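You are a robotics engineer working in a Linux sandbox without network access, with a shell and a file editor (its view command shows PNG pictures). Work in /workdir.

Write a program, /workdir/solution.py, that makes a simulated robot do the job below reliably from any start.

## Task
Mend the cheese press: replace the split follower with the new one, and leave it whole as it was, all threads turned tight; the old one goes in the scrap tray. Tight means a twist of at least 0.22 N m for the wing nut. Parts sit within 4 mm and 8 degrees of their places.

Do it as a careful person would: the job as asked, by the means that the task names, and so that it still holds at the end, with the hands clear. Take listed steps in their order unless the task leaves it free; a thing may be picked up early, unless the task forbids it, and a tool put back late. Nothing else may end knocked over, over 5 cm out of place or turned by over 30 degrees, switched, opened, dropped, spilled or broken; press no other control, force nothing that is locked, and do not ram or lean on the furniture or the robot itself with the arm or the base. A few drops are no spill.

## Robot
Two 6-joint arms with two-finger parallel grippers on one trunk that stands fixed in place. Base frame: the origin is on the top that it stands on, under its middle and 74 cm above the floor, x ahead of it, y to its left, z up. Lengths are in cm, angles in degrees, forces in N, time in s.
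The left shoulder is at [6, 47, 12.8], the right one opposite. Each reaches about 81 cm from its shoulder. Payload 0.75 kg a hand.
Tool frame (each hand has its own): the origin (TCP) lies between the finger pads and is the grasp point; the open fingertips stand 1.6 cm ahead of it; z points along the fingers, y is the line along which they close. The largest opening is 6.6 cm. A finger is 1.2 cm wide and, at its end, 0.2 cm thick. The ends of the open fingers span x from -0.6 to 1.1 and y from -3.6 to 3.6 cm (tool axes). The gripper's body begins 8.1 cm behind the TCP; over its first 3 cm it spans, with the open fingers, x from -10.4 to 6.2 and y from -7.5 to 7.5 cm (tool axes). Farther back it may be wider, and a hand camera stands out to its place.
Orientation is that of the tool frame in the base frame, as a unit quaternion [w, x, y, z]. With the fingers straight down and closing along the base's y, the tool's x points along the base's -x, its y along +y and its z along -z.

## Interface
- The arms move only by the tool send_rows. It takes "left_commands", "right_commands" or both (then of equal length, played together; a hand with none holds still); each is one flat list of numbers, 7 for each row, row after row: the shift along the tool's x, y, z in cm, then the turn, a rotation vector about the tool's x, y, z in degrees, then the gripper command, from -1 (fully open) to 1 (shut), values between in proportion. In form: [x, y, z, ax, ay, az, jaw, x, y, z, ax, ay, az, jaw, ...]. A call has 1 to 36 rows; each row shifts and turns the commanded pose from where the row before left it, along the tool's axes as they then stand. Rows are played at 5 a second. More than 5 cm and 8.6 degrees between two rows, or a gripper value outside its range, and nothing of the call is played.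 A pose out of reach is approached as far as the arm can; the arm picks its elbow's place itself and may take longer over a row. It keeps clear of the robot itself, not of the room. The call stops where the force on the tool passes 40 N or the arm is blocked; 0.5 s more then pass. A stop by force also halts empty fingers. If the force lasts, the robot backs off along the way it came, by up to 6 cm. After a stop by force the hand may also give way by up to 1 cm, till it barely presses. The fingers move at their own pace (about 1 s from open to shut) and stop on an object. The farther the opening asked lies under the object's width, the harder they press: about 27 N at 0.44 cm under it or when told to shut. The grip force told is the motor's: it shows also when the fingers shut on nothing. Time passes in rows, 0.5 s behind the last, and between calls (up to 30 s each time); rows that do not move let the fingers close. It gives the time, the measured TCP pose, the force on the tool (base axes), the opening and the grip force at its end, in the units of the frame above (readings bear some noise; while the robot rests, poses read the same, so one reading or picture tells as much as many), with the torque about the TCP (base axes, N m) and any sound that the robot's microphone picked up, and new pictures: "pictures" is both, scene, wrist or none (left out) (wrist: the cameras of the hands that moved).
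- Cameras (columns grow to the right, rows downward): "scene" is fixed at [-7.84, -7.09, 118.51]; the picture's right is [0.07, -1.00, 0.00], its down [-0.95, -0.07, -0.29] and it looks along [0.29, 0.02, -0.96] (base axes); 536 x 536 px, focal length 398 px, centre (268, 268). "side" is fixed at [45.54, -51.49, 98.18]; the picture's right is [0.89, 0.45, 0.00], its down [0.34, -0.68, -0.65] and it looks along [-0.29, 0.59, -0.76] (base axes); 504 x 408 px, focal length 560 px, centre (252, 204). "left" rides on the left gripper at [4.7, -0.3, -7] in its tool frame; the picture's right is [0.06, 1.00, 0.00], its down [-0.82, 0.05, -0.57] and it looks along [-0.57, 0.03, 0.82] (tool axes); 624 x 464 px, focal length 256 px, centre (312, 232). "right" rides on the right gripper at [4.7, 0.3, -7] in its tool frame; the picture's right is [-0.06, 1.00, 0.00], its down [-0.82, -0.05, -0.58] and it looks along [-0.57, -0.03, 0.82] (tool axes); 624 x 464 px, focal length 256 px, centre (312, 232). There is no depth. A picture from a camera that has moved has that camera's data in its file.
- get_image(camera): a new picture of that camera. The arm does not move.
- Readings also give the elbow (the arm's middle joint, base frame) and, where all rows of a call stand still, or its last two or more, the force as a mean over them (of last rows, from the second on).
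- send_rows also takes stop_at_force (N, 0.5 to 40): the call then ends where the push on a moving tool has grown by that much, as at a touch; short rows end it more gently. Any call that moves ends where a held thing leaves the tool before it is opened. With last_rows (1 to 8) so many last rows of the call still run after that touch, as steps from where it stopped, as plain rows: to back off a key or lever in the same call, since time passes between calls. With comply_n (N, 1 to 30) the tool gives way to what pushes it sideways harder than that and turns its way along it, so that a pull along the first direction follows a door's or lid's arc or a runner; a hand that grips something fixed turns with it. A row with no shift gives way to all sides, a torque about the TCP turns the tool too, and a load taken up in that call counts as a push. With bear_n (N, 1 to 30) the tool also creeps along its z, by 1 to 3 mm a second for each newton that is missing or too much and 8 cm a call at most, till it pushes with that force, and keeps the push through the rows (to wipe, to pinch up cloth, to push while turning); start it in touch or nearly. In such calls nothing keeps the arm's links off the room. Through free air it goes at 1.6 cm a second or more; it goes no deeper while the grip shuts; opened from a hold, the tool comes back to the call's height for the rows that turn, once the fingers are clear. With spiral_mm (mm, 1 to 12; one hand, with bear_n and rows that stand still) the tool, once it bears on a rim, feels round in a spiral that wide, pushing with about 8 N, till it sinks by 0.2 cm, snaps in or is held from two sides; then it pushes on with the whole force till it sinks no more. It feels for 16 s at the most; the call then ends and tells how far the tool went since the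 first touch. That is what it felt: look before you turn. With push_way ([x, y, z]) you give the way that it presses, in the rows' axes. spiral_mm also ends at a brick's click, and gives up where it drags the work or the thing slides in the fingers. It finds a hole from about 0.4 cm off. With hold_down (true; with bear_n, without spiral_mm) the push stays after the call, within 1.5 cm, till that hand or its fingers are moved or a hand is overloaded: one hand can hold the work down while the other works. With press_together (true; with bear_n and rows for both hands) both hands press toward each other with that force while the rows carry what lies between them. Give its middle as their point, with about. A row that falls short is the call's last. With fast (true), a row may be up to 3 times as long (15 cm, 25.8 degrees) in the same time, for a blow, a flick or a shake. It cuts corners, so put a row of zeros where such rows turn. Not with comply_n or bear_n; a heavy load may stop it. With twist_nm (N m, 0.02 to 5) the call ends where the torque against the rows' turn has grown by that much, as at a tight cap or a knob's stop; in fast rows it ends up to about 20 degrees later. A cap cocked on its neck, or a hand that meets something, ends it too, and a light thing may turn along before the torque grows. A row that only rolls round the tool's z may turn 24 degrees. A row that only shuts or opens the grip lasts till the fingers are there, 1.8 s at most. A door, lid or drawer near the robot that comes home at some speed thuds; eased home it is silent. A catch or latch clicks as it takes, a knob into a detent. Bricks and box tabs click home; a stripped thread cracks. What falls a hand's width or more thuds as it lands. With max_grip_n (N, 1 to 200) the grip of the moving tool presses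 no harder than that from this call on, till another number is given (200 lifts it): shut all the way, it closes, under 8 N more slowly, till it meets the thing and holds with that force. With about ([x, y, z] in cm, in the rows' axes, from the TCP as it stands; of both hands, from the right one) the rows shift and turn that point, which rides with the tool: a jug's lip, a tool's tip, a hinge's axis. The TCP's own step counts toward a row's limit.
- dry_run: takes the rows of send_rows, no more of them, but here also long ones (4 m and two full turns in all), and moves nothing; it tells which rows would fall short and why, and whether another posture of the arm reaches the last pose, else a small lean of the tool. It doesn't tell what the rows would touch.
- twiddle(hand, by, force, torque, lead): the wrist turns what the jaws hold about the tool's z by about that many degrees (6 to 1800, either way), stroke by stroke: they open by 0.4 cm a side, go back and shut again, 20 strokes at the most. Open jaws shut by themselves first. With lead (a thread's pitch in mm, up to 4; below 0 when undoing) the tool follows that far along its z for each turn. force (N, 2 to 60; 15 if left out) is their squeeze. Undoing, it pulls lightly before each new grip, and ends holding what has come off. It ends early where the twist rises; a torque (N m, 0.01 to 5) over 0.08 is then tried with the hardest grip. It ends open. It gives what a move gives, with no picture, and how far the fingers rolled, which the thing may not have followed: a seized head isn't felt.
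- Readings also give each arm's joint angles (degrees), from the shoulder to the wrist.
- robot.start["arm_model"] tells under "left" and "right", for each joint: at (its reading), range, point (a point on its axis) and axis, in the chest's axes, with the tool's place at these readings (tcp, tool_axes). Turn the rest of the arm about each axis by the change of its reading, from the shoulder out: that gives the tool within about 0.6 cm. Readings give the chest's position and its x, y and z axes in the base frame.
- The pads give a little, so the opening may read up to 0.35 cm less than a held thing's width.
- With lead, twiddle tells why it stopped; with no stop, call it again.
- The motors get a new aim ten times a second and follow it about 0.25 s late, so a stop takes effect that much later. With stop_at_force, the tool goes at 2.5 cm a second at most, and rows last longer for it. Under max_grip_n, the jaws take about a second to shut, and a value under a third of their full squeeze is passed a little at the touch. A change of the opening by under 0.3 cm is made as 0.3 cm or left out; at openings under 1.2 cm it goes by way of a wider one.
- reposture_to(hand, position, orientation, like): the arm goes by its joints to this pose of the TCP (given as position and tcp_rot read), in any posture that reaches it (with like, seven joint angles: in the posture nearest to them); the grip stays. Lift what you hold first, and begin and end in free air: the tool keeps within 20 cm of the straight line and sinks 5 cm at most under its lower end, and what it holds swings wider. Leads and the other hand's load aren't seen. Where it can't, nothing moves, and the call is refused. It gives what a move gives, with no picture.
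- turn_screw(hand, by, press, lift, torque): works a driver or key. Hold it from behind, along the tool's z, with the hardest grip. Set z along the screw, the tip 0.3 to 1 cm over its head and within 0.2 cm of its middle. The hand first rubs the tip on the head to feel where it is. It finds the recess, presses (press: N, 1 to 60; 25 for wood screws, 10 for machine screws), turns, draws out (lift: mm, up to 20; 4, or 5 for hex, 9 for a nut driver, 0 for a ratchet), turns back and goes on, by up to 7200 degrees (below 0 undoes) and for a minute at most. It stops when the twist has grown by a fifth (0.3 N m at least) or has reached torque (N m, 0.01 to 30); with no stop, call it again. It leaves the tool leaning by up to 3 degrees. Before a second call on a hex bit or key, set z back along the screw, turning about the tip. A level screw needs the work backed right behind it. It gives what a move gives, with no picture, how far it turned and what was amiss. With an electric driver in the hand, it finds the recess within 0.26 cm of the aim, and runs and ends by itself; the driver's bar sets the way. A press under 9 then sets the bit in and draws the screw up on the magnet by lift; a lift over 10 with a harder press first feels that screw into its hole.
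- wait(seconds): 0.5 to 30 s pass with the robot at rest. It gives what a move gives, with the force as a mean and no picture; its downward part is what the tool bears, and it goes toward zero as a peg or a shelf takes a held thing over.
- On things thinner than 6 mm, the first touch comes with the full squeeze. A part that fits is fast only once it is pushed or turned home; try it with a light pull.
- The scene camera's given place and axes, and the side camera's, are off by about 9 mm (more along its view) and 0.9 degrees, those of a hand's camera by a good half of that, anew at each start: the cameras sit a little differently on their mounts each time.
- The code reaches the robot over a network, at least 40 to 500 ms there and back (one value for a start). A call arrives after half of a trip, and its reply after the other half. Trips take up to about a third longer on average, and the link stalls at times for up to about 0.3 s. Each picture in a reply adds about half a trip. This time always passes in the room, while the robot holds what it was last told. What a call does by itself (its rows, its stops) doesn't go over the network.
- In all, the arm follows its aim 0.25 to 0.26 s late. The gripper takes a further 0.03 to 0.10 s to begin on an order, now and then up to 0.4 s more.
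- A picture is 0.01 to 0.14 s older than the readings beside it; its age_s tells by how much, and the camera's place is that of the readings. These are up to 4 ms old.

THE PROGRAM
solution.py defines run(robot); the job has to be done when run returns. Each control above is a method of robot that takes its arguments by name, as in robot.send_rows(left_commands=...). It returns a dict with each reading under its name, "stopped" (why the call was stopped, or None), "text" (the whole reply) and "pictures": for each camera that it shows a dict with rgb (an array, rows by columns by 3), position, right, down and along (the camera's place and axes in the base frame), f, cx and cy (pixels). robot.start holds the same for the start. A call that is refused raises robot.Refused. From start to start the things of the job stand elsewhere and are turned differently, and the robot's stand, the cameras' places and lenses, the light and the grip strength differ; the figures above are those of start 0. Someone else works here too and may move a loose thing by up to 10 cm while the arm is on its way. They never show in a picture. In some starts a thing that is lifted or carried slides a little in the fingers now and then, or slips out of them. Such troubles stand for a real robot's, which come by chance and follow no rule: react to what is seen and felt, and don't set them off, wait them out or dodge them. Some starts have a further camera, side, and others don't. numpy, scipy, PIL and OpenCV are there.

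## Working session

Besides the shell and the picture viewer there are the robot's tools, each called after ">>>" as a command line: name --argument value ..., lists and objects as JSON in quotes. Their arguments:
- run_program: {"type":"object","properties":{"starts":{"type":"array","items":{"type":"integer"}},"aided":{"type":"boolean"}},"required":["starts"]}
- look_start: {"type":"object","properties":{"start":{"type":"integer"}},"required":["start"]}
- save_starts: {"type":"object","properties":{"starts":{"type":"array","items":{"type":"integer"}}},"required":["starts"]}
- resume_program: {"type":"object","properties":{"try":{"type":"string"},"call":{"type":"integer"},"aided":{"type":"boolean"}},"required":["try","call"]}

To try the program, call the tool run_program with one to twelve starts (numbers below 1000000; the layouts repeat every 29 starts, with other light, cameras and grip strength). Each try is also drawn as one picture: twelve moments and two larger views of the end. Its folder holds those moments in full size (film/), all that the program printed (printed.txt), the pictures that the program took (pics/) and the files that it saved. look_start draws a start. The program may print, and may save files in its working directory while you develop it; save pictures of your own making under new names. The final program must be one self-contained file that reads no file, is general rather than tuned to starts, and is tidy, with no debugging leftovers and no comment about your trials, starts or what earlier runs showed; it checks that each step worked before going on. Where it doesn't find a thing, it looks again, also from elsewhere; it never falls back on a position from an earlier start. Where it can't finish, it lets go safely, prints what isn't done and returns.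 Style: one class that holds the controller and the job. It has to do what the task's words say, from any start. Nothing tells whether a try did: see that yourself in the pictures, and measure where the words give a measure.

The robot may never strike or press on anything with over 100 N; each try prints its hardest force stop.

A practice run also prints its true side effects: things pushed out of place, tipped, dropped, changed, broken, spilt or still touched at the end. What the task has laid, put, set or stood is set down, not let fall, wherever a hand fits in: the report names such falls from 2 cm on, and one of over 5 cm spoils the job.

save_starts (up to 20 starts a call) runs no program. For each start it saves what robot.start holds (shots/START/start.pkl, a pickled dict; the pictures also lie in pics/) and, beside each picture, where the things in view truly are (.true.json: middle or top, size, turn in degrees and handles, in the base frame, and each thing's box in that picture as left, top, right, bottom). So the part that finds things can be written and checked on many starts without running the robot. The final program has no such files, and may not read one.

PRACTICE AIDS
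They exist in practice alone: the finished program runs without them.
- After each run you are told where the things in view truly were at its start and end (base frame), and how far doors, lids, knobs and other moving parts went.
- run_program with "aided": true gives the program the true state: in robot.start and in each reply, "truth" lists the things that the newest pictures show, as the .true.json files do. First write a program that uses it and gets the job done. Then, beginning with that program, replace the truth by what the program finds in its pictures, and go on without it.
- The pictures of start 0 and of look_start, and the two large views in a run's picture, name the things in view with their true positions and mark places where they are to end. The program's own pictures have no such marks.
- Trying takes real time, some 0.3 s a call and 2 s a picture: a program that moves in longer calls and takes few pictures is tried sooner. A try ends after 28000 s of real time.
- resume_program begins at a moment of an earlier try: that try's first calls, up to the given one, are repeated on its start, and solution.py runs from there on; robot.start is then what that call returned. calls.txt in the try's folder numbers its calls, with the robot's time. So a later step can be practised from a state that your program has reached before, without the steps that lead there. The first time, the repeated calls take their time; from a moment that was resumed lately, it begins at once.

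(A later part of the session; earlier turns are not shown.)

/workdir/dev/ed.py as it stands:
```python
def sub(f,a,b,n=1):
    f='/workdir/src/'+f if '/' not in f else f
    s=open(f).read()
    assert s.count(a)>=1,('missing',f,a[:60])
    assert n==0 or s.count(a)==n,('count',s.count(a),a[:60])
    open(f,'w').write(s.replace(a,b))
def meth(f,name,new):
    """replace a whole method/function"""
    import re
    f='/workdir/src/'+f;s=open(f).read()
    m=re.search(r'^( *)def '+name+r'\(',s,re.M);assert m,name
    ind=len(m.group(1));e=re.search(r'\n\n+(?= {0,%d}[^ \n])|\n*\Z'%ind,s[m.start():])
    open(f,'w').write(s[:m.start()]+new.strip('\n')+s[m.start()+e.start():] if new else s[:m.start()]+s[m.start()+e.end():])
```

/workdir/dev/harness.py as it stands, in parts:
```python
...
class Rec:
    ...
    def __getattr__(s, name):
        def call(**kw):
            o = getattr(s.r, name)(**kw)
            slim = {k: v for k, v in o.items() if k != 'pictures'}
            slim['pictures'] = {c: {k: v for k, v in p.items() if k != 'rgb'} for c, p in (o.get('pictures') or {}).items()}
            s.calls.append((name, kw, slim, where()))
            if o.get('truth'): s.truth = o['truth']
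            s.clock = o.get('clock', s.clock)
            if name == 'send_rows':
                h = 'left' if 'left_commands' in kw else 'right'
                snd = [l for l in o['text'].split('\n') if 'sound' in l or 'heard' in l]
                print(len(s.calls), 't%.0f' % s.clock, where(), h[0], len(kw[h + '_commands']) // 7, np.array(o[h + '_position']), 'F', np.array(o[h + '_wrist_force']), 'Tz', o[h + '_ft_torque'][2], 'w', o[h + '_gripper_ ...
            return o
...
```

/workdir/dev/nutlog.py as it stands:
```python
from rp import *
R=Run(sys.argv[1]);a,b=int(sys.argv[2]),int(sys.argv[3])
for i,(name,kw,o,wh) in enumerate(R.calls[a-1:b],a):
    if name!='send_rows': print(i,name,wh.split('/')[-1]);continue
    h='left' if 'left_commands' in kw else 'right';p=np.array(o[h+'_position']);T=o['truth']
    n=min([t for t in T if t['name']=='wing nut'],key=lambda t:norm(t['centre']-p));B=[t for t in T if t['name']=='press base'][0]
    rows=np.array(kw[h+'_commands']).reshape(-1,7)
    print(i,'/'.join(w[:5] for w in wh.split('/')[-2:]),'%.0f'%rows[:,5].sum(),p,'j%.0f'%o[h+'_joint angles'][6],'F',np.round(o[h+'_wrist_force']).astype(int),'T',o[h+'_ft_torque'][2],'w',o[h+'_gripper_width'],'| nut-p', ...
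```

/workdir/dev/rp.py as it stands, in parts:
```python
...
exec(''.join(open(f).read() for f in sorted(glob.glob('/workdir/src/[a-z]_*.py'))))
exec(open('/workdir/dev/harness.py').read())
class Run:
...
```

>>> run_program --starts '[29,31,33,34,38,39,41,46,47,48,50,55]' --aided true

```text
start 29: the program ran to its end; ended at 888 s after 520 calls; force stops 0; side effects: cp bar on the floor; picture: runs/012_start29/film.png
truly, at the start (base frame, cm): press base middle [10.6, 21.1, 9.3], turned 28.0 degrees; whey pan middle [10.6, 21.1, 3.8], turned 28.0 degrees; cheese mould middle [10.6, 21.1, 7.4], turned 28.0 degrees; new follower middle [25.0, -5.3, 1.6], turned -116.0 degrees; pusher block middle [10.6, 21.1, 12.7], turned 28.0 degrees; press bar middle [10.6, 21.1, 16.1], turned 28.0 degrees; wing nut middle [1.8, 16.3, 18.2], turned 28.0 degrees; wing nut middle [19.4, 25.8, 18.2], turned 28.0 degrees; split follower middle [10.6, 21.1, 10.5], turned 28.0 degrees; scrap top [4.0, -18.0, 0.4], turned 90.0 degrees
truly, at the end (base frame, cm): press base middle [10.7, 21.4, 9.3], turned 28.0 degrees; whey pan middle [10.7, 21.4, 3.8], turned 28.0 degrees; cheese mould middle [10.7, 21.3, 7.4], turned 28.0 degrees; new follower middle [10.4, 21.3, 10.5], turned -101.0 degrees; pusher block middle [10.4, 21.3, 12.7], turned 31.0 degrees; press bar middle [110.1, 20.6, -73.1], turned 9.0 degrees; wing nut middle [1.8, 16.6, 18.2], turned 28.0 degrees; wing nut middle [19.5, 26.1, 18.2], turned 117.0 degrees; split follower middle [5.1, -18.9, 2.0], turned 76.0 degrees; scrap top [4.0, -18.0, 0.4], turned 90.0 degrees

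start 31: the program ran to its end; ended at 241 s after 127 calls; force stops 0; side effects: cp nut0 is still touched; picture: runs/012_start31/film.png
truly, at the start (base frame, cm): press base middle [19.0, 5.5, 9.3], turned 103.0 degrees; whey pan middle [19.0, 5.5, 3.8], turned 103.0 degrees; cheese mould middle [19.0, 5.5, 7.4], turned 103.0 degrees; new follower middle [31.2, -20.5, 1.6], turned 18.0 degrees; pusher block middle [19.0, 5.5, 12.7], turned 103.0 degrees; press bar middle [19.0, 5.5, 16.1], turned 103.0 degrees; wing nut middle [21.2, -4.2, 18.2], turned 103.0 degrees; wing nut middle [16.7, 15.2, 18.2], turned 103.0 degrees; split follower middle [19.0, 5.5, 10.5], turned 103.0 degrees; scrap top [9.0, -23.0, 0.4], turned 90.0 degrees; scrap tray middle [9.0, -23.0, 1.3], turned 90.0 degrees
truly, at the end (base frame, cm): press base middle [19.0, 5.5, 9.3], turned 103.0 degrees; whey pan middle [19.0, 5.5, 3.8], turned 103.0 degrees; cheese mould middle [19.0, 5.5, 7.4], turned 103.0 degrees; new follower middle [31.2, -20.5, 1.6], turned 18.0 degrees; pusher block middle [19.0, 5.5, 12.7], turned 103.0 degrees; press bar middle [19.0, 5.5, 16.1], turned 103.0 degrees; wing nut middle [21.2, -4.3, 18.2], turned 179.0 degrees; wing nut middle [19.6, 29.1, 1.2], turned -60.0 degrees; split follower middle [19.0, 5.5, 10.5], turned 103.0 degrees; scrap top [9.0, -23.0, 0.4], turned 90.0 degrees; scrap tray middle [9.0, -23.0, 1.3], turned 90.0 degrees; leaflet middle [-18.3, -13.4, 13.3], turned 93.0 degrees

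start 33: the program ran to its end; ended at 301 s after 162 calls; force stops 0; side effects: cp nut1 is still touched; picture: runs/012_start33/film.png
truly, at the start (base frame, cm): press base middle [17.8, -5.9, 9.3], turned -88.0 degrees; whey pan middle [17.8, -5.9, 3.8], turned -88.0 degrees; cheese mould middle [17.8, -5.9, 7.4], turned -88.0 degrees; new follower middle [4.4, 28.4, 1.6], turned 64.0 degrees; pusher block middle [17.8, -5.9, 12.7], turned -88.0 degrees; press bar middle [17.8, -5.9, 16.1], turned -88.0 degrees; wing nut middle [17.5, 4.1, 18.2], turned -88.0 degrees; wing nut middle [18.1, -15.9, 18.2], turned -88.0 degrees; split follower middle [17.8, -5.9, 10.5], turned -88.0 degrees; scrap top [21.0, 23.0, 0.4], turned -90.0 degrees; leaflet middle [45.7, 3.3, 13.3], turned -94.0 degrees; scrap tray middle [21.0, 23.0, 1.3], turned -90.0 degrees
truly, at the end (base frame, cm): press base middle [18.0, -6.0, 9.3], turned -87.0 degrees; whey pan middle [18.0, -6.0, 3.8], turned -87.0 degrees; cheese mould middle [18.0, -6.0, 7.4], turned -87.0 degrees; new follower middle [4.4, 28.4, 1.6], turned 64.0 degrees; pusher block middle [18.0, -6.0, 12.7], turned -87.0 degrees; press bar middle [18.1, -6.0, 16.1], turned -87.0 degrees; wing nut middle [6.8, 15.7, 1.2], turned 105.0 degrees; wing nut middle [18.5, -16.0, 18.5], turned 5.0 degrees; split follower middle [18.0, -6.0, 10.5], turned -87.0 degrees; scrap top [21.0, 23.0, 0.4], turned -90.0 degrees; leaflet middle [45.7, 3.3, 13.3], turned -94.0 degrees; scrap tray middle [21.0, 23.0, 1.3], turned -90.0 degrees

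start 34: the program ran to its end; ended at 124 s after 70 calls; force stops 0; side effects: cp nut0 is still touched; picture: runs/012_start34/film.png
truly, at the start (base frame, cm): press base middle [18.2, -12.9, 9.3], turned -108.0 degrees; whey pan middle [18.2, -12.9, 3.8], turned -108.0 degrees; cheese mould middle [18.2, -12.9, 7.4], turned -108.0 degrees; new follower middle [2.8, 29.4, 1.6], turned 27.0 degrees; pusher block middle [18.2, -12.9, 12.7], turned -108.0 degrees; press bar middle [18.2, -12.9, 16.1], turned -108.0 degrees; wing nut middle [21.4, -3.4, 18.2], turned -108.0 degrees; wing nut middle [15.1, -22.4, 18.2], turned -108.0 degrees; split follower middle [18.2, -12.9, 10.5], turned -108.0 degrees; scrap top [21.0, 23.0, 0.4], turned -90.0 degrees; scrap tray middle [21.0, 23.0, 1.3], turned -90.0 degrees; leaflet middle [48.9, 12.5, 13.3], turned -82.0 degrees
truly, at the end (base frame, cm): press base middle [18.2, -12.6, 9.3], turned -109.0 degrees; whey pan middle [18.2, -12.6, 3.8], turned -109.0 degrees; cheese mould middle [18.3, -12.6, 7.4], turned -109.0 degrees; new follower middle [2.8, 29.4, 1.6], turned 27.0 degrees; pusher block middle [18.4, -12.7, 12.7], turned -109.0 degrees; press bar middle [18.4, -12.6, 16.1], turned -109.0 degrees; wing nut middle [21.4, -3.2, 18.5], turned 7.0 degrees; wing nut middle [15.0, -22.1, 18.2], turned -98.0 degrees; split follower middle [18.4, -12.7, 10.5], turned -109.0 degrees; scrap top [21.0, 23.0, 0.4], turned -90.0 degrees; scrap tray middle [21.0, 23.0, 1.3], turned -90.0 degrees; leaflet middle [48.9, 12.5, 13.3], turned -82.0 degrees

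start 38: the program ran to its end; ended at 416 s after 207 calls; force stops 0; side effects: none; picture: runs/012_start38/film.png
truly, at the start (base frame, cm): press base middle [16.5, 10.5, 9.3], turned 89.0 degrees; whey pan middle [16.5, 10.5, 3.8], turned 89.0 degrees; cheese mould middle [16.5, 10.5, 7.4], turned 89.0 degrees; new follower middle [25.0, -14.1, 1.6], turned 83.0 degrees; pusher block middle [16.5, 10.5, 12.7], turned 89.0 degrees; press bar middle [16.5, 10.5, 16.1], turned 89.0 degrees; wing nut middle [16.4, 0.5, 18.2], turned 89.0 degrees; wing nut middle [16.7, 20.5, 18.2], turned 89.0 degrees; split follower middle [16.5, 10.5, 10.5], turned 89.0 degrees; scrap top [4.0, -18.0, 0.4], turned 90.0 degrees
truly, at the end (base frame, cm): press base middle [16.5, 10.5, 9.3], turned 89.0 degrees; whey pan middle [16.5, 10.5, 3.8], turned 89.0 degrees; cheese mould middle [16.5, 10.5, 7.4], turned 89.0 degrees; new follower middle [25.0, -14.1, 1.6], turned 83.0 degrees; pusher block middle [16.4, 10.5, 12.7], turned 87.0 degrees; press bar middle [0.6, 21.2, 0.9], turned 60.0 degrees; wing nut middle [25.3, 39.9, 1.2], turned -15.0 degrees; wing nut middle [23.3, 32.0, 1.2], turned -75.0 degrees; split follower middle [16.4, 10.5, 10.5], turned 89.0 degrees; scrap top [4.0, -18.0, 0.4], turned 90.0 degrees; scrap tray middle [4.0, -18.0, 1.3], turned 90.0 degrees; leaflet middle [-19.6, 3.9, 13.3], turned 96.0 degrees

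start 39: the program did not end by itself; ended at 21136 s after 13161 calls; force stops 0; side effects: cp nut0 is still touched; picture: runs/012_start39/film.png
truly, at the start (base frame, cm): press base middle [1.3, -20.8, 9.3], turned -98.0 degrees; whey pan middle [1.3, -20.8, 3.8], turned -98.0 degrees; cheese mould middle [1.3, -20.8, 7.4], turned -98.0 degrees; new follower middle [-16.8, 10.6, 1.6], turned 40.0 degrees; pusher block middle [1.3, -20.8, 12.7], turned -98.0 degrees; press bar middle [1.3, -20.8, 16.1], turned -98.0 degrees; wing nut middle [2.6, -10.9, 18.2], turned -98.0 degrees; wing nut middle [0.0, -30.7, 18.2], turned -98.0 degrees; split follower middle [1.3, -20.8, 10.5], turned -98.0 degrees; scrap top [1.0, 23.0, 0.4], turned -90.0 degrees; leaflet middle [24.8, 19.2, 13.3], turned -94.0 degrees
truly, at the end (base frame, cm): press base middle [1.5, -20.9, 9.3], turned -98.0 degrees; whey pan middle [1.3, -20.9, 3.8], turned -97.0 degrees; cheese mould middle [1.1, -20.9, 7.4], turned -95.0 degrees; new follower middle [-16.8, 10.6, 1.6], turned 40.0 degrees; pusher block middle [1.0, -20.8, 12.7], turned -93.0 degrees; press bar middle [1.4, -21.0, 16.1], turned -99.0 degrees; wing nut middle [2.8, -11.0, 18.2], turned -41.0 degrees; wing nut middle [0.1, -30.8, 18.2], turned -98.0 degrees; split follower middle [0.9, -20.9, 10.5], turned -91.0 degrees; scrap top [1.0, 23.0, 0.4], turned -90.0 degrees; leaflet middle [24.8, 19.2, 13.3], turned -94.0 degrees; scrap tray middle [1.0, 23.0, 1.3], turned -90.0 degrees
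   0.02] [-0.05  0.11  0.  ]
13140 t21100 turn_nut/roll r 1 [  2.19 -10.26  18.95] F [ 2.1 -4.3 -2.4] Tz 0.0 w 6.6 
  SETTLED [0.08 0.02 0.04] [ 0.    0.22 -0.  ]
13141 t21102 turn_nut/stroke/grip r 2 [  2.22 -10.26  18.96] F [-0.2  1.4 -1. ] Tz 0.02 w 1.58 
13142 t21104 turn_nut/stroke/roll r 1 [  2.21 -10.25  18.96] F [-0.6  4.5  2.1] Tz -0.08 w 1.58 
13143 t21106 turn_nut/stroke/grip r 2 [  2.21 -10.26  18.96] F [-0.1  1.5 -0.2] Tz 0.02 w 6.6 
  SETTLED [0.09 0.   0.02] [-0.02  0.15  0.  ]
13144 t21107 turn_nut/roll r 1 [  2.2  -10.26  18.96] F [ 0.8 -2.8 -0.6] Tz -0.01 w 6.6 
  SETTLED [0.09 0.   0.02] [-0.07  0.16  0.  ]
13145 t21109 turn_nut/stroke/grip r 2 [  2.22 -10.25  18.96] F [ 1.  -2.4  1.2] Tz 0.0 w 1.58 
13146 t21110 turn_nut/stroke/roll r 1 [  2.2  -10.25  18.96] F [ 1.  -9.1  0.2] Tz -0.03 w 1.58 
13147 t21112 turn_nut/stroke/grip r 2 [  2.2  -10.25  18.96] F [-0.9  0.8  0.6] Tz 0.02 w 6.6 
  SETTLED [0.09 0.03 0.05] [-0.07  0.15  0.  ]
13148 t21114 turn_nut/roll r 1 [  2.17 -10.26  18.96] F [ 0.8 -6.  -3.5] Tz 0.03 w 6.6 
  SETTLED [0.07 0.02 0.05] [-0.08  0.2   0.  ]
13149 t21116 turn_nut/stroke/grip r 2 [  2.21 -10.23  18.97] F [0.2 3.5 3.3] Tz -0.01 w 1.58 
13150 t21117 turn_nut/stroke/roll r 1 [  2.19 -10.24  18.97] F [-0.7 -3.6  0.3] Tz -0.01 w 1.58 
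13151 t21119 turn_nut/stroke/grip r 2 [  2.19 -10.24  18.97] F [0.5 1.7 0.3] Tz -0.04 w 6.6 
  SETTLED [0.08 0.03 0.05] [-0.12  0.18  0.  ]
13152 t21120 turn_nut/roll r 1 [  2.12 -10.21  18.94] F [ 1.7 -4.7 -2.6] Tz 0.02 w 6.6 
  SETTLED [0.03 0.05 0.04] [ 0.05  0.23 -0.  ]
13153 t21122 turn_nut/stroke/grip r 2 [  2.22 -10.19  18.96] F [-0.4  1.7  0.5] Tz 0.01 w 1.58 
13154 t21123 turn_nut/stroke/roll r 1 [  2.2  -10.19  18.96] F [0.  3.1 3. ] Tz -0.03 w 1.58 
13155 t21125 turn_nut/stroke/grip r 2 [  2.2  -10.2   18.96] F [-0.9  1.5  0.4] Tz 0.01 w 6.6 
  SETTLED [0.09 0.05 0.05] [-0.09  0.23  0.  ]
13156 t21126 turn_nut/roll r 1 [  2.19 -10.2   18.96] F [0.2 2.3 1.6] Tz 0.01 w 6.6 
  SETTLED [0.08 0.05 0.05] [-0.08  0.2   0.  ]
13157 t21129 turn_nut/stroke/grip r 2 [  2.22 -10.2   18.95] F [-0.8  3.7  2.8] Tz -0.03 w 1.58 
13158 t21130 turn_nut/stroke/roll r 1 [  2.21 -10.21  18.95] F [ 0.7 -5.5 -1. ] Tz -0.06 w 1.58 
13159 t21132 turn_nut/stroke/grip r 2 [  2.21 -10.21  18.95] F [0.1 1.2 0.2] Tz 0.0 w 6.6 
  SETTLED [0.11 0.05 0.04] [-0.17  0.16  0.  ]
13160 t21133 turn_nut/roll r 1 [  2.16 -10.24  18.97] F [ 0.2 -4.2 -1.7] Tz 0.03 w 6.6 
  SETTLED [0.05 0.03 0.05] [ 0.05  0.24 -0.  ]

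start 41: the program ran to its end; ended at 288 s after 148 calls; force stops 0; side effects: cp nut1 is still touched; picture: runs/012_start41/film.png
truly, at the start (base frame, cm): press base middle [19.0, -6.1, 9.3], turned -71.0 degrees; whey pan middle [19.0, -6.1, 3.8], turned -71.0 degrees; cheese mould middle [19.0, -6.1, 7.4], turned -71.0 degrees; new follower middle [1.8, 20.3, 1.6], turned 123.0 degrees; pusher block middle [19.0, -6.1, 12.7], turned -71.0 degrees; press bar middle [19.0, -6.1, 16.1], turned -71.0 degrees; wing nut middle [15.6, 3.3, 18.2], turned -71.0 degrees; wing nut middle [22.3, -15.5, 18.2], turned -71.0 degrees; split follower middle [19.0, -6.1, 10.5], turned -71.0 degrees; scrap top [21.0, 23.0, 0.4], turned -90.0 degrees; leaflet middle [46.5, 5.5, 13.3], turned -84.0 degrees; scrap tray middle [21.0, 23.0, 1.3], turned -90.0 degrees
truly, at the end (base frame, cm): press base middle [19.1, -6.2, 9.3], turned -70.0 degrees; whey pan middle [19.2, -6.2, 3.8], turned -70.0 degrees; cheese mould middle [19.2, -6.1, 7.4], turned -70.0 degrees; new follower middle [1.8, 20.3, 1.6], turned 123.0 degrees; pusher block middle [19.2, -6.1, 12.7], turned -70.0 degrees; press bar middle [19.2, -6.1, 16.1], turned -70.0 degrees; wing nut middle [22.5, 37.0, 1.2], turned 166.0 degrees; wing nut middle [22.5, -15.6, 18.4], turned 178.0 degrees; split follower middle [19.2, -6.1, 10.5], turned -70.0 degrees; scrap top [21.0, 23.0, 0.4], turned -90.0 degrees; leaflet middle [46.5, 5.5, 13.3], turned -84.0 degrees; scrap tray middle [21.0, 23.0, 1.3], turned -90.0 degrees

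start 46: the program ran to its end; ended at 247 s after 123 calls; force stops 0; side effects: cp nut0 is still touched; picture: runs/012_start46/film.png
truly, at the start (base frame, cm): press base middle [19.6, 8.3, 9.3], turned 77.0 degrees; whey pan middle [19.6, 8.3, 3.8], turned 77.0 degrees; cheese mould middle [19.6, 8.3, 7.4], turned 77.0 degrees; new follower middle [25.0, -16.5, 1.6], turned 36.0 degrees; pusher block middle [19.6, 8.3, 12.7], turned 77.0 degrees; press bar middle [19.6, 8.3, 16.1], turned 77.0 degrees; wing nut middle [17.3, -1.4, 18.2], turned 77.0 degrees; wing nut middle [21.8, 18.0, 18.2], turned 77.0 degrees; split follower middle [19.6, 8.3, 10.5], turned 77.0 degrees; scrap top [4.0, -18.0, 0.4], turned 90.0 degrees
truly, at the end (base frame, cm): press base middle [19.6, 8.3, 9.3], turned 77.0 degrees; whey pan middle [19.6, 8.3, 3.8], turned 77.0 degrees; cheese mould middle [19.6, 8.3, 7.4], turned 77.0 degrees; new follower middle [25.0, -16.5, 1.6], turned 36.0 degrees; pusher block middle [19.6, 8.3, 12.7], turned 77.0 degrees; press bar middle [19.6, 8.3, 16.1], turned 76.0 degrees; wing nut middle [17.3, -1.4, 18.2], turned -169.0 degrees; wing nut middle [21.8, 32.2, 1.2], turned 135.0 degrees; split follower middle [19.6, 8.3, 10.5], turned 77.0 degrees; scrap top [4.0, -18.0, 0.4], turned 90.0 degrees; scrap tray middle [4.0, -18.0, 1.3], turned 90.0 degrees; leaflet middle [-20.3, 0.7, 13.3], turned 88.0 degrees

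start 47: the program ran to its end; ended at 928 s after 543 calls; force stops 0; side effects: none; picture: runs/012_start47/film.png
truly, at the start (base frame, cm): press base middle [22.8, 19.4, 9.3], turned 104.0 degrees; whey pan middle [22.8, 19.4, 3.8], turned 104.0 degrees; cheese mould middle [22.8, 19.4, 7.4], turned 104.0 degrees; new follower middle [26.9, -7.9, 1.6], turned 86.0 degrees; pusher block middle [22.8, 19.4, 12.7], turned 104.0 degrees; press bar middle [22.8, 19.4, 16.1], turned 104.0 degrees; wing nut middle [25.2, 9.7, 18.2], turned 104.0 degrees; wing nut middle [20.4, 29.1, 18.2], turned 104.0 degrees; split follower middle [22.8, 19.4, 10.5], turned 104.0 degrees; scrap top [9.0, -18.0, 0.4], turned 90.0 degrees
truly, at the end (base frame, cm): press base middle [22.7, 19.4, 9.3], turned 104.0 degrees; whey pan middle [22.7, 19.4, 3.8], turned 104.0 degrees; cheese mould middle [22.7, 19.4, 7.4], turned 104.0 degrees; new follower middle [22.8, 19.3, 10.5], turned 117.0 degrees; pusher block middle [22.8, 19.3, 12.7], turned 105.0 degrees; press bar middle [22.7, 19.4, 16.1], turned 104.0 degrees; wing nut middle [25.2, 9.7, 18.2], turned -8.0 degrees; wing nut middle [20.3, 29.1, 18.2], turned -157.0 degrees; split follower middle [8.9, -18.3, 2.0], turned 164.0 degrees; scrap top [9.0, -18.0, 0.4], turned 90.0 degrees

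start 48: the program ran to its end; ended at 1002 s after 522 calls; force stops 0; side effects: none; picture: runs/012_start48/film.png
truly, at the start (base frame, cm): press base middle [9.9, 21.2, 9.3], turned 127.0 degrees; whey pan middle [9.9, 21.2, 3.8], turned 127.0 degrees; cheese mould middle [9.9, 21.2, 7.4], turned 127.0 degrees; new follower middle [23.7, -4.3, 1.6], turned -56.0 degrees; pusher block middle [9.9, 21.2, 12.7], turned 127.0 degrees; press bar middle [9.9, 21.2, 16.1], turned 127.0 degrees; wing nut middle [15.9, 13.2, 18.2], turned 127.0 degrees; wing nut middle [4.0, 29.2, 18.2], turned 127.0 degrees; split follower middle [9.9, 21.2, 10.5], turned 127.0 degrees; scrap top [4.0, -18.0, 0.4], turned 90.0 degrees
truly, at the end (base frame, cm): press base middle [10.0, 21.4, 9.3], turned 126.0 degrees; whey pan middle [10.0, 21.4, 3.8], turned 126.0 degrees; cheese mould middle [10.0, 21.4, 7.4], turned 126.0 degrees; new follower middle [10.1, 21.3, 10.5], turned -117.0 degrees; pusher block middle [10.0, 21.3, 12.7], turned 132.0 degrees; press bar middle [9.9, 21.4, 16.1], turned 126.0 degrees; wing nut middle [15.9, 13.3, 18.2], turned -4.0 degrees; wing nut middle [4.1, 29.5, 18.2], turned 144.0 degrees; split follower middle [2.7, -18.8, 2.0], turned -179.0 degrees; scrap top [4.0, -18.0, 0.4], turned 90.0 degrees

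start 50: the program ran to its end; ended at 493 s after 252 calls; force stops 1, the hardest at 43 N; side effects: cp split is still touched; picture: runs/012_start50/film.png
truly, at the start (base frame, cm): press base middle [6.8, 21.6, 9.3], turned 154.0 degrees; whey pan middle [6.8, 21.6, 3.8], turned 154.0 degrees; cheese mould middle [6.8, 21.6, 7.4], turned 154.0 degrees; new follower middle [22.1, -7.8, 1.6], turned -91.0 degrees; pusher block middle [6.8, 21.6, 12.7], turned 154.0 degrees; press bar middle [6.8, 21.6, 16.1], turned 154.0 degrees; wing nut middle [15.7, 17.2, 18.2], turned 154.0 degrees; wing nut middle [-2.2, 26.0, 18.2], turned 154.0 degrees; split follower middle [6.8, 21.6, 10.5], turned 154.0 degrees; scrap top [4.0, -18.0, 0.4], turned 90.0 degrees
truly, at the end (base frame, cm): press base middle [6.7, 21.6, 9.3], turned 154.0 degrees; whey pan middle [6.7, 21.6, 3.8], turned 154.0 degrees; cheese mould middle [6.8, 21.6, 7.4], turned 154.0 degrees; new follower middle [22.1, -7.8, 1.6], turned -91.0 degrees; pusher block middle [12.5, 2.2, 2.5], turned -169.0 degrees; press bar middle [27.4, 28.9, 0.9], turned 90.0 degrees; wing nut middle [24.6, 47.8, 1.2], turned 0.0 degrees; wing nut middle [20.4, 34.1, 1.2], turned -93.0 degrees; split follower middle [24.4, 6.0, 1.6], turned 149.0 degrees; scrap top [4.0, -18.0, 0.4], turned 90.0 degrees; scrap tray middle [4.0, -18.0, 1.3], turned 90.0 degrees; leaflet middle [-19.9, 1.4, 13.3], turned 90.0 degrees

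start 55: the program ran to its end; ended at 248 s after 124 calls; force stops 0; side effects: cp nut1 is still touched; picture: runs/012_start55/film.png
truly, at the start (base frame, cm): press base middle [19.3, -5.4, 9.3], turned -111.0 degrees; whey pan middle [19.3, -5.4, 3.8], turned -111.0 degrees; cheese mould middle [19.3, -5.4, 7.4], turned -111.0 degrees; new follower middle [2.4, 19.4, 1.6], turned 58.0 degrees; pusher block middle [19.3, -5.4, 12.7], turned -111.0 degrees; press bar middle [19.3, -5.4, 16.1], turned -111.0 degrees; wing nut middle [22.8, 4.0, 18.2], turned -111.0 degrees; wing nut middle [15.7, -14.7, 18.2], turned -111.0 degrees; split follower middle [19.3, -5.4, 10.5], turned -111.0 degrees; scrap top [21.0, 23.0, 0.4], turned -90.0 degrees; leaflet middle [49.0, 10.1, 13.3], turned -85.0 degrees; scrap tray middle [21.0, 23.0, 1.3], turned -90.0 degrees
truly, at the end (base frame, cm): press base middle [19.3, -5.3, 9.3], turned -111.0 degrees; whey pan middle [19.3, -5.3, 3.8], turned -111.0 degrees; cheese mould middle [19.3, -5.4, 7.4], turned -111.0 degrees; new follower middle [2.4, 19.4, 1.6], turned 58.0 degrees; pusher block middle [19.3, -5.4, 12.7], turned -111.0 degrees; press bar middle [19.3, -5.4, 16.1], turned -111.0 degrees; wing nut middle [24.4, 37.9, 1.2], turned 158.0 degrees; wing nut middle [15.7, -14.7, 18.2], turned 6.0 degrees; split follower middle [19.3, -5.4, 10.5], turned -111.0 degrees; scrap top [21.0, 23.0, 0.4], turned -90.0 degrees; scrap tray middle [21.0, 23.0, 1.3], turned -90.0 degrees; leaflet middle [49.0, 10.1, 13.3], turned -85.0 degrees
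```

```bash
cd /workdir; for d in runs/012*; do echo $d $(grep -h '!!!! [SU]\|TIGHT\|^END' $d/printed.txt | cut -c1-150 | sed 's/np.float64//g' | tr '\n' ';'); done
```

```text
runs/012_start29 TIGHT True {'first nut': (0.3483187044678022), 'second nut': (6.398900315611223)};TIGHT True {'first nut': (0.3483187044678022), 'second nut': (0.17274895799818324)};TIGHT True {'first nut': (0.2607958378577656), 'second nut': (0.17274895799818324)};END clock 888.3 real 1082 cpu 48 pictures 107;
runs/012_start31 !!!! Setback 127 the fingers missed the hub of the second nut;END clock 241.4 real 315 cpu 17 pictures 24;
runs/012_start33 !!!! Setback 162 the fingers missed the hub of the second nut;END clock 300.8 real 406 cpu 16 pictures 24;
runs/012_start34 !!!! Setback 70 the fingers missed the hub of the first nut;END clock 123.4 real 181 cpu 11 pictures 14;
runs/012_start38 !!!! Setback 207 the block slipped out of the fingers;END clock 415.4 real 536 cpu 22 pictures 39;
runs/012_start39
runs/012_start41 !!!! Setback 148 the fingers missed the hub of the second nut;END clock 287.6 real 372 cpu 16 pictures 24;
runs/012_start46 !!!! Setback 123 the fingers missed the hub of the second nut;END clock 246.7 real 323 cpu 16 pictures 24;
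runs/012_start47 TIGHT False {'first nut': (0.05092329271170795), 'second nut': (6.398409991770505)};TIGHT True {'first nut': (0.05092329271170795), 'second nut': (0.44205467136425175)};TIGHT True {'first nut': (-0.03639527629224301), 'second nut': (0.44205467136425175)};END clock 927.6 real 1097 cpu 47 pictures 107;
runs/012_start48 TIGHT False {'first nut': (0.05066117571210885), 'second nut': (6.399201353772873)};TIGHT True {'first nut': (0.05066117571210885), 'second nut': (0.5722309105908269)};TIGHT True {'first nut': (-0.034537467110608316), 'second nut': (0.5722309105908269)};END clock 1001.4 real 1197 cpu 48 pictures 107;
runs/012_start50 !!!! Setback 252 the right hand met something;END clock 493.3 real 634 cpu 31 pictures 51;
runs/012_start55 !!!! Setback 124 the fingers missed the hub of the second nut;END clock 248.2 real 326 cpu 16 pictures 24;
```

```bash
cd /workdir/dev; python3 - <<'E'
from ed import *
sub('/workdir/dev/harness.py','''            o = getattr(s.r, name)(**kw)
''','''            assert len(s.calls) < 1300, 'call limit'
            o = getattr(s.r, name)(**kw)
''')
E
head -60 ../runs/012_start39/printed.txt | cut -c1-130 | sed 's/ \+/ /g' | tail -42; du -sh ../runs/012_start39; python3 nutlog.py 012_start31 116 127 | cut -c1-170 | sed 's/ \+/ /g'; python3 nutlog.py 012_start34 58 70 | cut -c1-170 | sed 's/ \+/ /g'
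```

```text
20 t51 turn_nut/straddle/roll r 3 [ 1.97 -10.2 22.93] F [-0.1 0.9 -1.4] Tz 0.0 w 6.6 
 FIT 21 turn_nut/straddle/look {'bar': 0.82, 'base': 0.96, 'first ': 0.88, 'mould': 0.55, 'pan': 0.63, 'right': 1.0, 'split ': 1.
22 t54 turn_nut/straddle/settle/move r 4 [ 2.12 -10.31 19.88] F [-0.8 7.1 2.9] Tz 0.01 w 6.6 
23 t55 turn_nut/straddle/settle/move r 3 [ 2.13 -10.3 19.98] F [-0.8 6.1 1.1] Tz -0.01 w 6.6 
 SETTLED [ 0.05 -0.04 -0.11] [ 0.25 0.05 -0.15]
 FIT 24 turn_nut/straddle/look {'bar': 0.77, 'base': 0.93, 'first ': 0.64, 'mould': 0.77, 'pan': 0.5, 'right': 1.0, 'split ': 1.0
25 t58 turn_nut/straddle/settle/move r 3 [ 2.03 -10.41 18.94] F [ 0.4 -3.5 -2.7] Tz 0.03 w 6.6 
26 t59 turn_nut/straddle/settle/move r 3 [ 2.14 -10.28 18.82] F [-0.6 3.8 2.6] Tz -0.05 w 6.6 
 SETTLED [ 0.03 -0.03 -0.04] [0.21 0.07 0.13]
27 t61 turn_nut/stroke/grip r 2 [ 2.1 -10.29 18.83] F [ 0.2 -5.4 -0.6] Tz 0.02 w 1.71 
28 t62 turn_nut/stroke/roll r 2 [ 2.12 -10.28 18.83] F [ 0. -3.4 0.4] Tz -0.32 w 1.58 
29 t64 turn_nut/stroke/grip r 2 [ 2.12 -10.27 18.85] F [ 0.5 -5.3 -4.1] Tz 0.01 w 6.6 
 SETTLED [-0.01 -0. -0.01] [-0.13 0.03 0. ]
30 t67 turn_nut/roll r 7 [ 2.12 -10.26 18.87] F [ 0.1 -3.9 -3.9] Tz 0.01 w 6.6 
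 SETTLED [-0. 0. -0.03] [ 0.16 -0.09 0. ]
31 t69 turn_nut/stroke/grip r 2 [ 2.22 -10.28 18.9 ] F [-0.1 4.7 5.1] Tz -0.15 w 1.67 
32 t70 turn_nut/stroke/roll r 2 [ 2.25 -10.23 18.91] F [0.2 1.5 0.6] Tz -0.09 w 1.67 
33 t72 turn_nut/stroke/grip r 2 [ 2.23 -10.22 18.91] F [ 0.4 -3.7 -1.5] Tz 0.02 w 6.6 
 SETTLED [0.12 0.04 0.02] [-0.02 0.04 0. ]
34 t73 turn_nut/roll r 3 [ 2.21 -10.23 18.91] F [-0.5 4.7 3. ] Tz -0.01 w 6.6 
 SETTLED [0.11 0.03 0.02] [ 0.06 0.01 -0. ]
35 t75 turn_nut/stroke/grip r 2 [ 2.13 -10.24 18.94] F [-0.6 1.7 0.3] Tz -0.02 w 1.61 
36 t76 turn_nut/stroke/roll r 1 [ 2.14 -10.24 18.95] F [ 0. -2.8 0.9] Tz -0.07 w 1.61 
37 t78 turn_nut/stroke/grip r 2 [ 2.14 -10.23 18.95] F [ 0.3 -4.1 -1.4] Tz 0.03 w 6.6 
 SETTLED [0.04 0.03 0.04] [ 0.14 0.07 -0. ]
38 t80 turn_nut/roll r 1 [ 2.14 -10.23 18.96] F [ 0.4 -0.9 -1.2] Tz 0.02 w 6.6 
 SETTLED [0.04 0.03 0.04] [ 0.12 0.1 -0. ]
39 t82 turn_nut/stroke/grip r 2 [ 2.13 -10.23 18.96] F [-0.2 1.6 0.5] Tz -0.04 w 1.58 
40 t83 turn_nut/stroke/roll r 1 [ 2.14 -10.22 18.96] F [-0.4 -2. -0.9] Tz -0.05 w 1.58 
41 t85 turn_nut/stroke/grip r 2 [ 2.14 -10.22 18.97] F [0.2 1.2 0.1] Tz 0.04 w 6.6 
 SETTLED [0.04 0.03 0.05] [ 0.11 0.02 -0. ]
42 t86 turn_nut/roll r 1 [ 2.14 -10.22 18.96] F [-0.3 1.7 0.7] Tz 0.03 w 6.6 
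 SETTLED [0.04 0.03 0.04] [ 0.09 0.05 -0. ]
43 t88 turn_nut/stroke/grip r 2 [ 2.12 -10.22 18.96] F [ 0.5 -1.1 -0.3] Tz -0.01 w 1.58 
44 t89 turn_nut/stroke/roll r 1 [ 2.12 -10.21 18.96] F [-1.4 3.4 1.4] Tz -0.06 w 1.58 
45 t91 turn_nut/stroke/grip r 2 [ 2.13 -10.21 18.96] F [1. 2.4 0.2] Tz -0.02 w 6.6 
 SETTLED [0.03 0.04 0.04] [ 0.09 0.1 -0. ]
46 t92 turn_nut/roll r 1 [ 2.12 -10.22 18.96] F [-0.2 0.1 -1.5] Tz -0.03 w 6.6 
 SETTLED [0.03 0.03 0.04] [ 0.09 0.05 -0. ]
47 t94 turn_nut/stroke/grip r 2 [ 2.13 -10.22 18.96] F [ 0.4 1.4 -0.9] Tz 0.0 w 1.64 
48 t95 turn_nut/stroke/roll r 1 [ 2.12 -10.21 18.96] F [-1. 3.5 1.6] Tz -0.05 w 1.58 
49 t97 turn_nut/stroke/grip r 2 [ 2.12 -10.21 18.96] F [0.1 0.9 1.3] Tz -0.01 w 6.6 
12M	../runs/012_start39
116 settl/move -0 [21.38 -4.38 19. ] j-32 F [2 5 1] T -0.04 w 6.6 | nut-p [-0.2 0.2 -0.8] 103 base [19.0, 5.5] 103.0 
117 strok/grip 0 [21.41 -4.4 19.03] j-33 F [-2 -6 -1] T 0.02 w 1.68 | nut-p [-0.2 0.2 -0.8] 103 base [19.0, 5.5] 103.0 
118 strok/roll -57 [21.53 -4.37 19.02] j-89 F [4 8 1] T -0.06 w 1.57 | nut-p [-0.3 0.2 -0.8] 132 base [19.0, 5.5] 103.0 
119 strok/grip 0 [21.53 -4.34 19.02] j-89 F [0 3 2] T 0.03 w 6.6 | nut-p [-0.3 0.1 -0.8] 132 base [19.0, 5.5] 103.0 
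120 turn_/roll 83 [21.38 -4.31 19.04] j-7 F [2 7 1] T 0.0 w 6.6 | nut-p [-0.2 0.1 -0.8] 132 base [19.0, 5.5] 103.0 
121 strok/grip 0 [21.38 -4.23 19.04] j-8 F [1 2 1] T 0.13 w 1.65 | nut-p [-0.2 -0.1 -0.8] 112 base [19.0, 5.5] 103.0 
122 strok/roll -82 [21.43 -4.33 19.07] j-88 F [ 3 10 3] T -0.05 w 1.57 | nut-p [-0.2 0. -0.9] 179 base [19.0, 5.5] 103.0 
123 strok/grip 0 [21.41 -4.3 19.05] j-88 F [1 4 2] T -0.03 w 6.6 | nut-p [-0.2 0. -0.9] 179 base [19.0, 5.5] 103.0 
124 turn_/roll 84 [21.38 -4.44 19.05] j-6 F [ 1 2 -1] T 0.01 w 6.6 | nut-p [-0.2 0.1 -0.9] 179 base [19.0, 5.5] 103.0 
125 settl/move 0 [21.42 -4.29 19.16] j-6 F [-2 -8 -5] T 0.01 w 6.6 | nut-p [-0.2 -0. -1. ] 179 base [19.0, 5.5] 103.0 
126 settl/move -0 [21.37 -4.39 19.06] j-6 F [-4 -9 -6] T 0.02 w 6.6 | nut-p [-0.2 0.1 -0.9] 179 base [19.0, 5.5] 103.0 
127 strok/grip 0 [21.32 -4.36 19.08] j-6 F [-2 -4 0] T -0.01 w 4.17 | nut-p [-0.1 0.1 -0.9] 179 base [19.0, 5.5] 103.0 
58 strok/grip 0 [21.35 -3.25 18.94] j-2 F [ 0 -5 -1] T 0.01 w 1.58 | nut-p [ 0. 0. -0.5] 102 base [18.2, -12.7] -109.0 
59 strok/roll -85 [21.56 -3.13 18.98] j-86 F [1 0 0] T -0.07 w 1.58 | nut-p [-0.2 -0.1 -0.6] -175 base [18.2, -12.7] -109.0 
60 strok/grip 0 [21.37 -3.15 18.95] j-87 F [1 2 1] T 0.01 w 6.6 | nut-p [ 0. -0.1 -0.6] -175 base [18.2, -12.7] -109.0 
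61 turn_/roll 85 [21.38 -3.14 18.95] j-3 F [2 6 3] T -0.03 w 6.6 | nut-p [ 0. -0.1 -0.6] -175 base [18.2, -12.7] -109.0 
62 strok/grip 0 [21.36 -3.18 18.91] j-2 F [3 8 4] T -0.05 w 1.58 | nut-p [ 0. -0. -0.5] -132 base [18.2, -12.6] -109.0 
63 strok/roll -85 [21.5 -3.11 18.95] j-87 F [-2 -7 0] T -0.08 w 1.58 | nut-p [-0.1 -0.1 -0.4] -47 base [18.2, -12.6] -109.0 
64 strok/grip 0 [21.42 -3.1 18.88] j-87 F [ 4 11 4] T -0.02 w 6.6 | nut-p [-0. -0.1 -0.4] -46 base [18.2, -12.6] -109.0 
65 turn_/roll 85 [21.3 -3.23 18.88] j-3 F [ -3 -10 -6] T 0.03 w 6.6 | nut-p [ 0.1 0. -0.4] -46 base [18.2, -12.6] -109.0 
66 strok/grip 0 [21.36 -3.24 18.93] j-3 F [ -4 -11 0] T -0.01 w 1.58 | nut-p [ 0. 0. -0.4] -77 base [18.2, -12.6] -109.0 
67 strok/roll -84 [21.61 -3.13 18.96] j-87 F [ 0 -2 0] T -0.07 w 1.58 | nut-p [-0.2 -0.1 -0.5] 6 base [18.2, -12.6] -109.0 
68 strok/grip 0 [21.39 -3.09 18.96] j-87 F [ 0 0 -2] T 0.01 w 6.6 | nut-p [ 0. -0.1 -0.5] 6 base [18.2, -12.6] -109.0 
69 turn_/roll 85 [21.32 -3.14 18.97] j-3 F [3 7 4] T -0.01 w 6.6 | nut-p [ 0.1 -0.1 -0.5] 6 base [18.2, -12.6] -109.0 
70 strok/grip 0 [21.36 -3.18 18.97] j-2 F [2 6 3] T -0.01 w 3.91 | nut-p [ 0. -0. -0.5] 7 base [18.2, -12.6] -109.0 
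```

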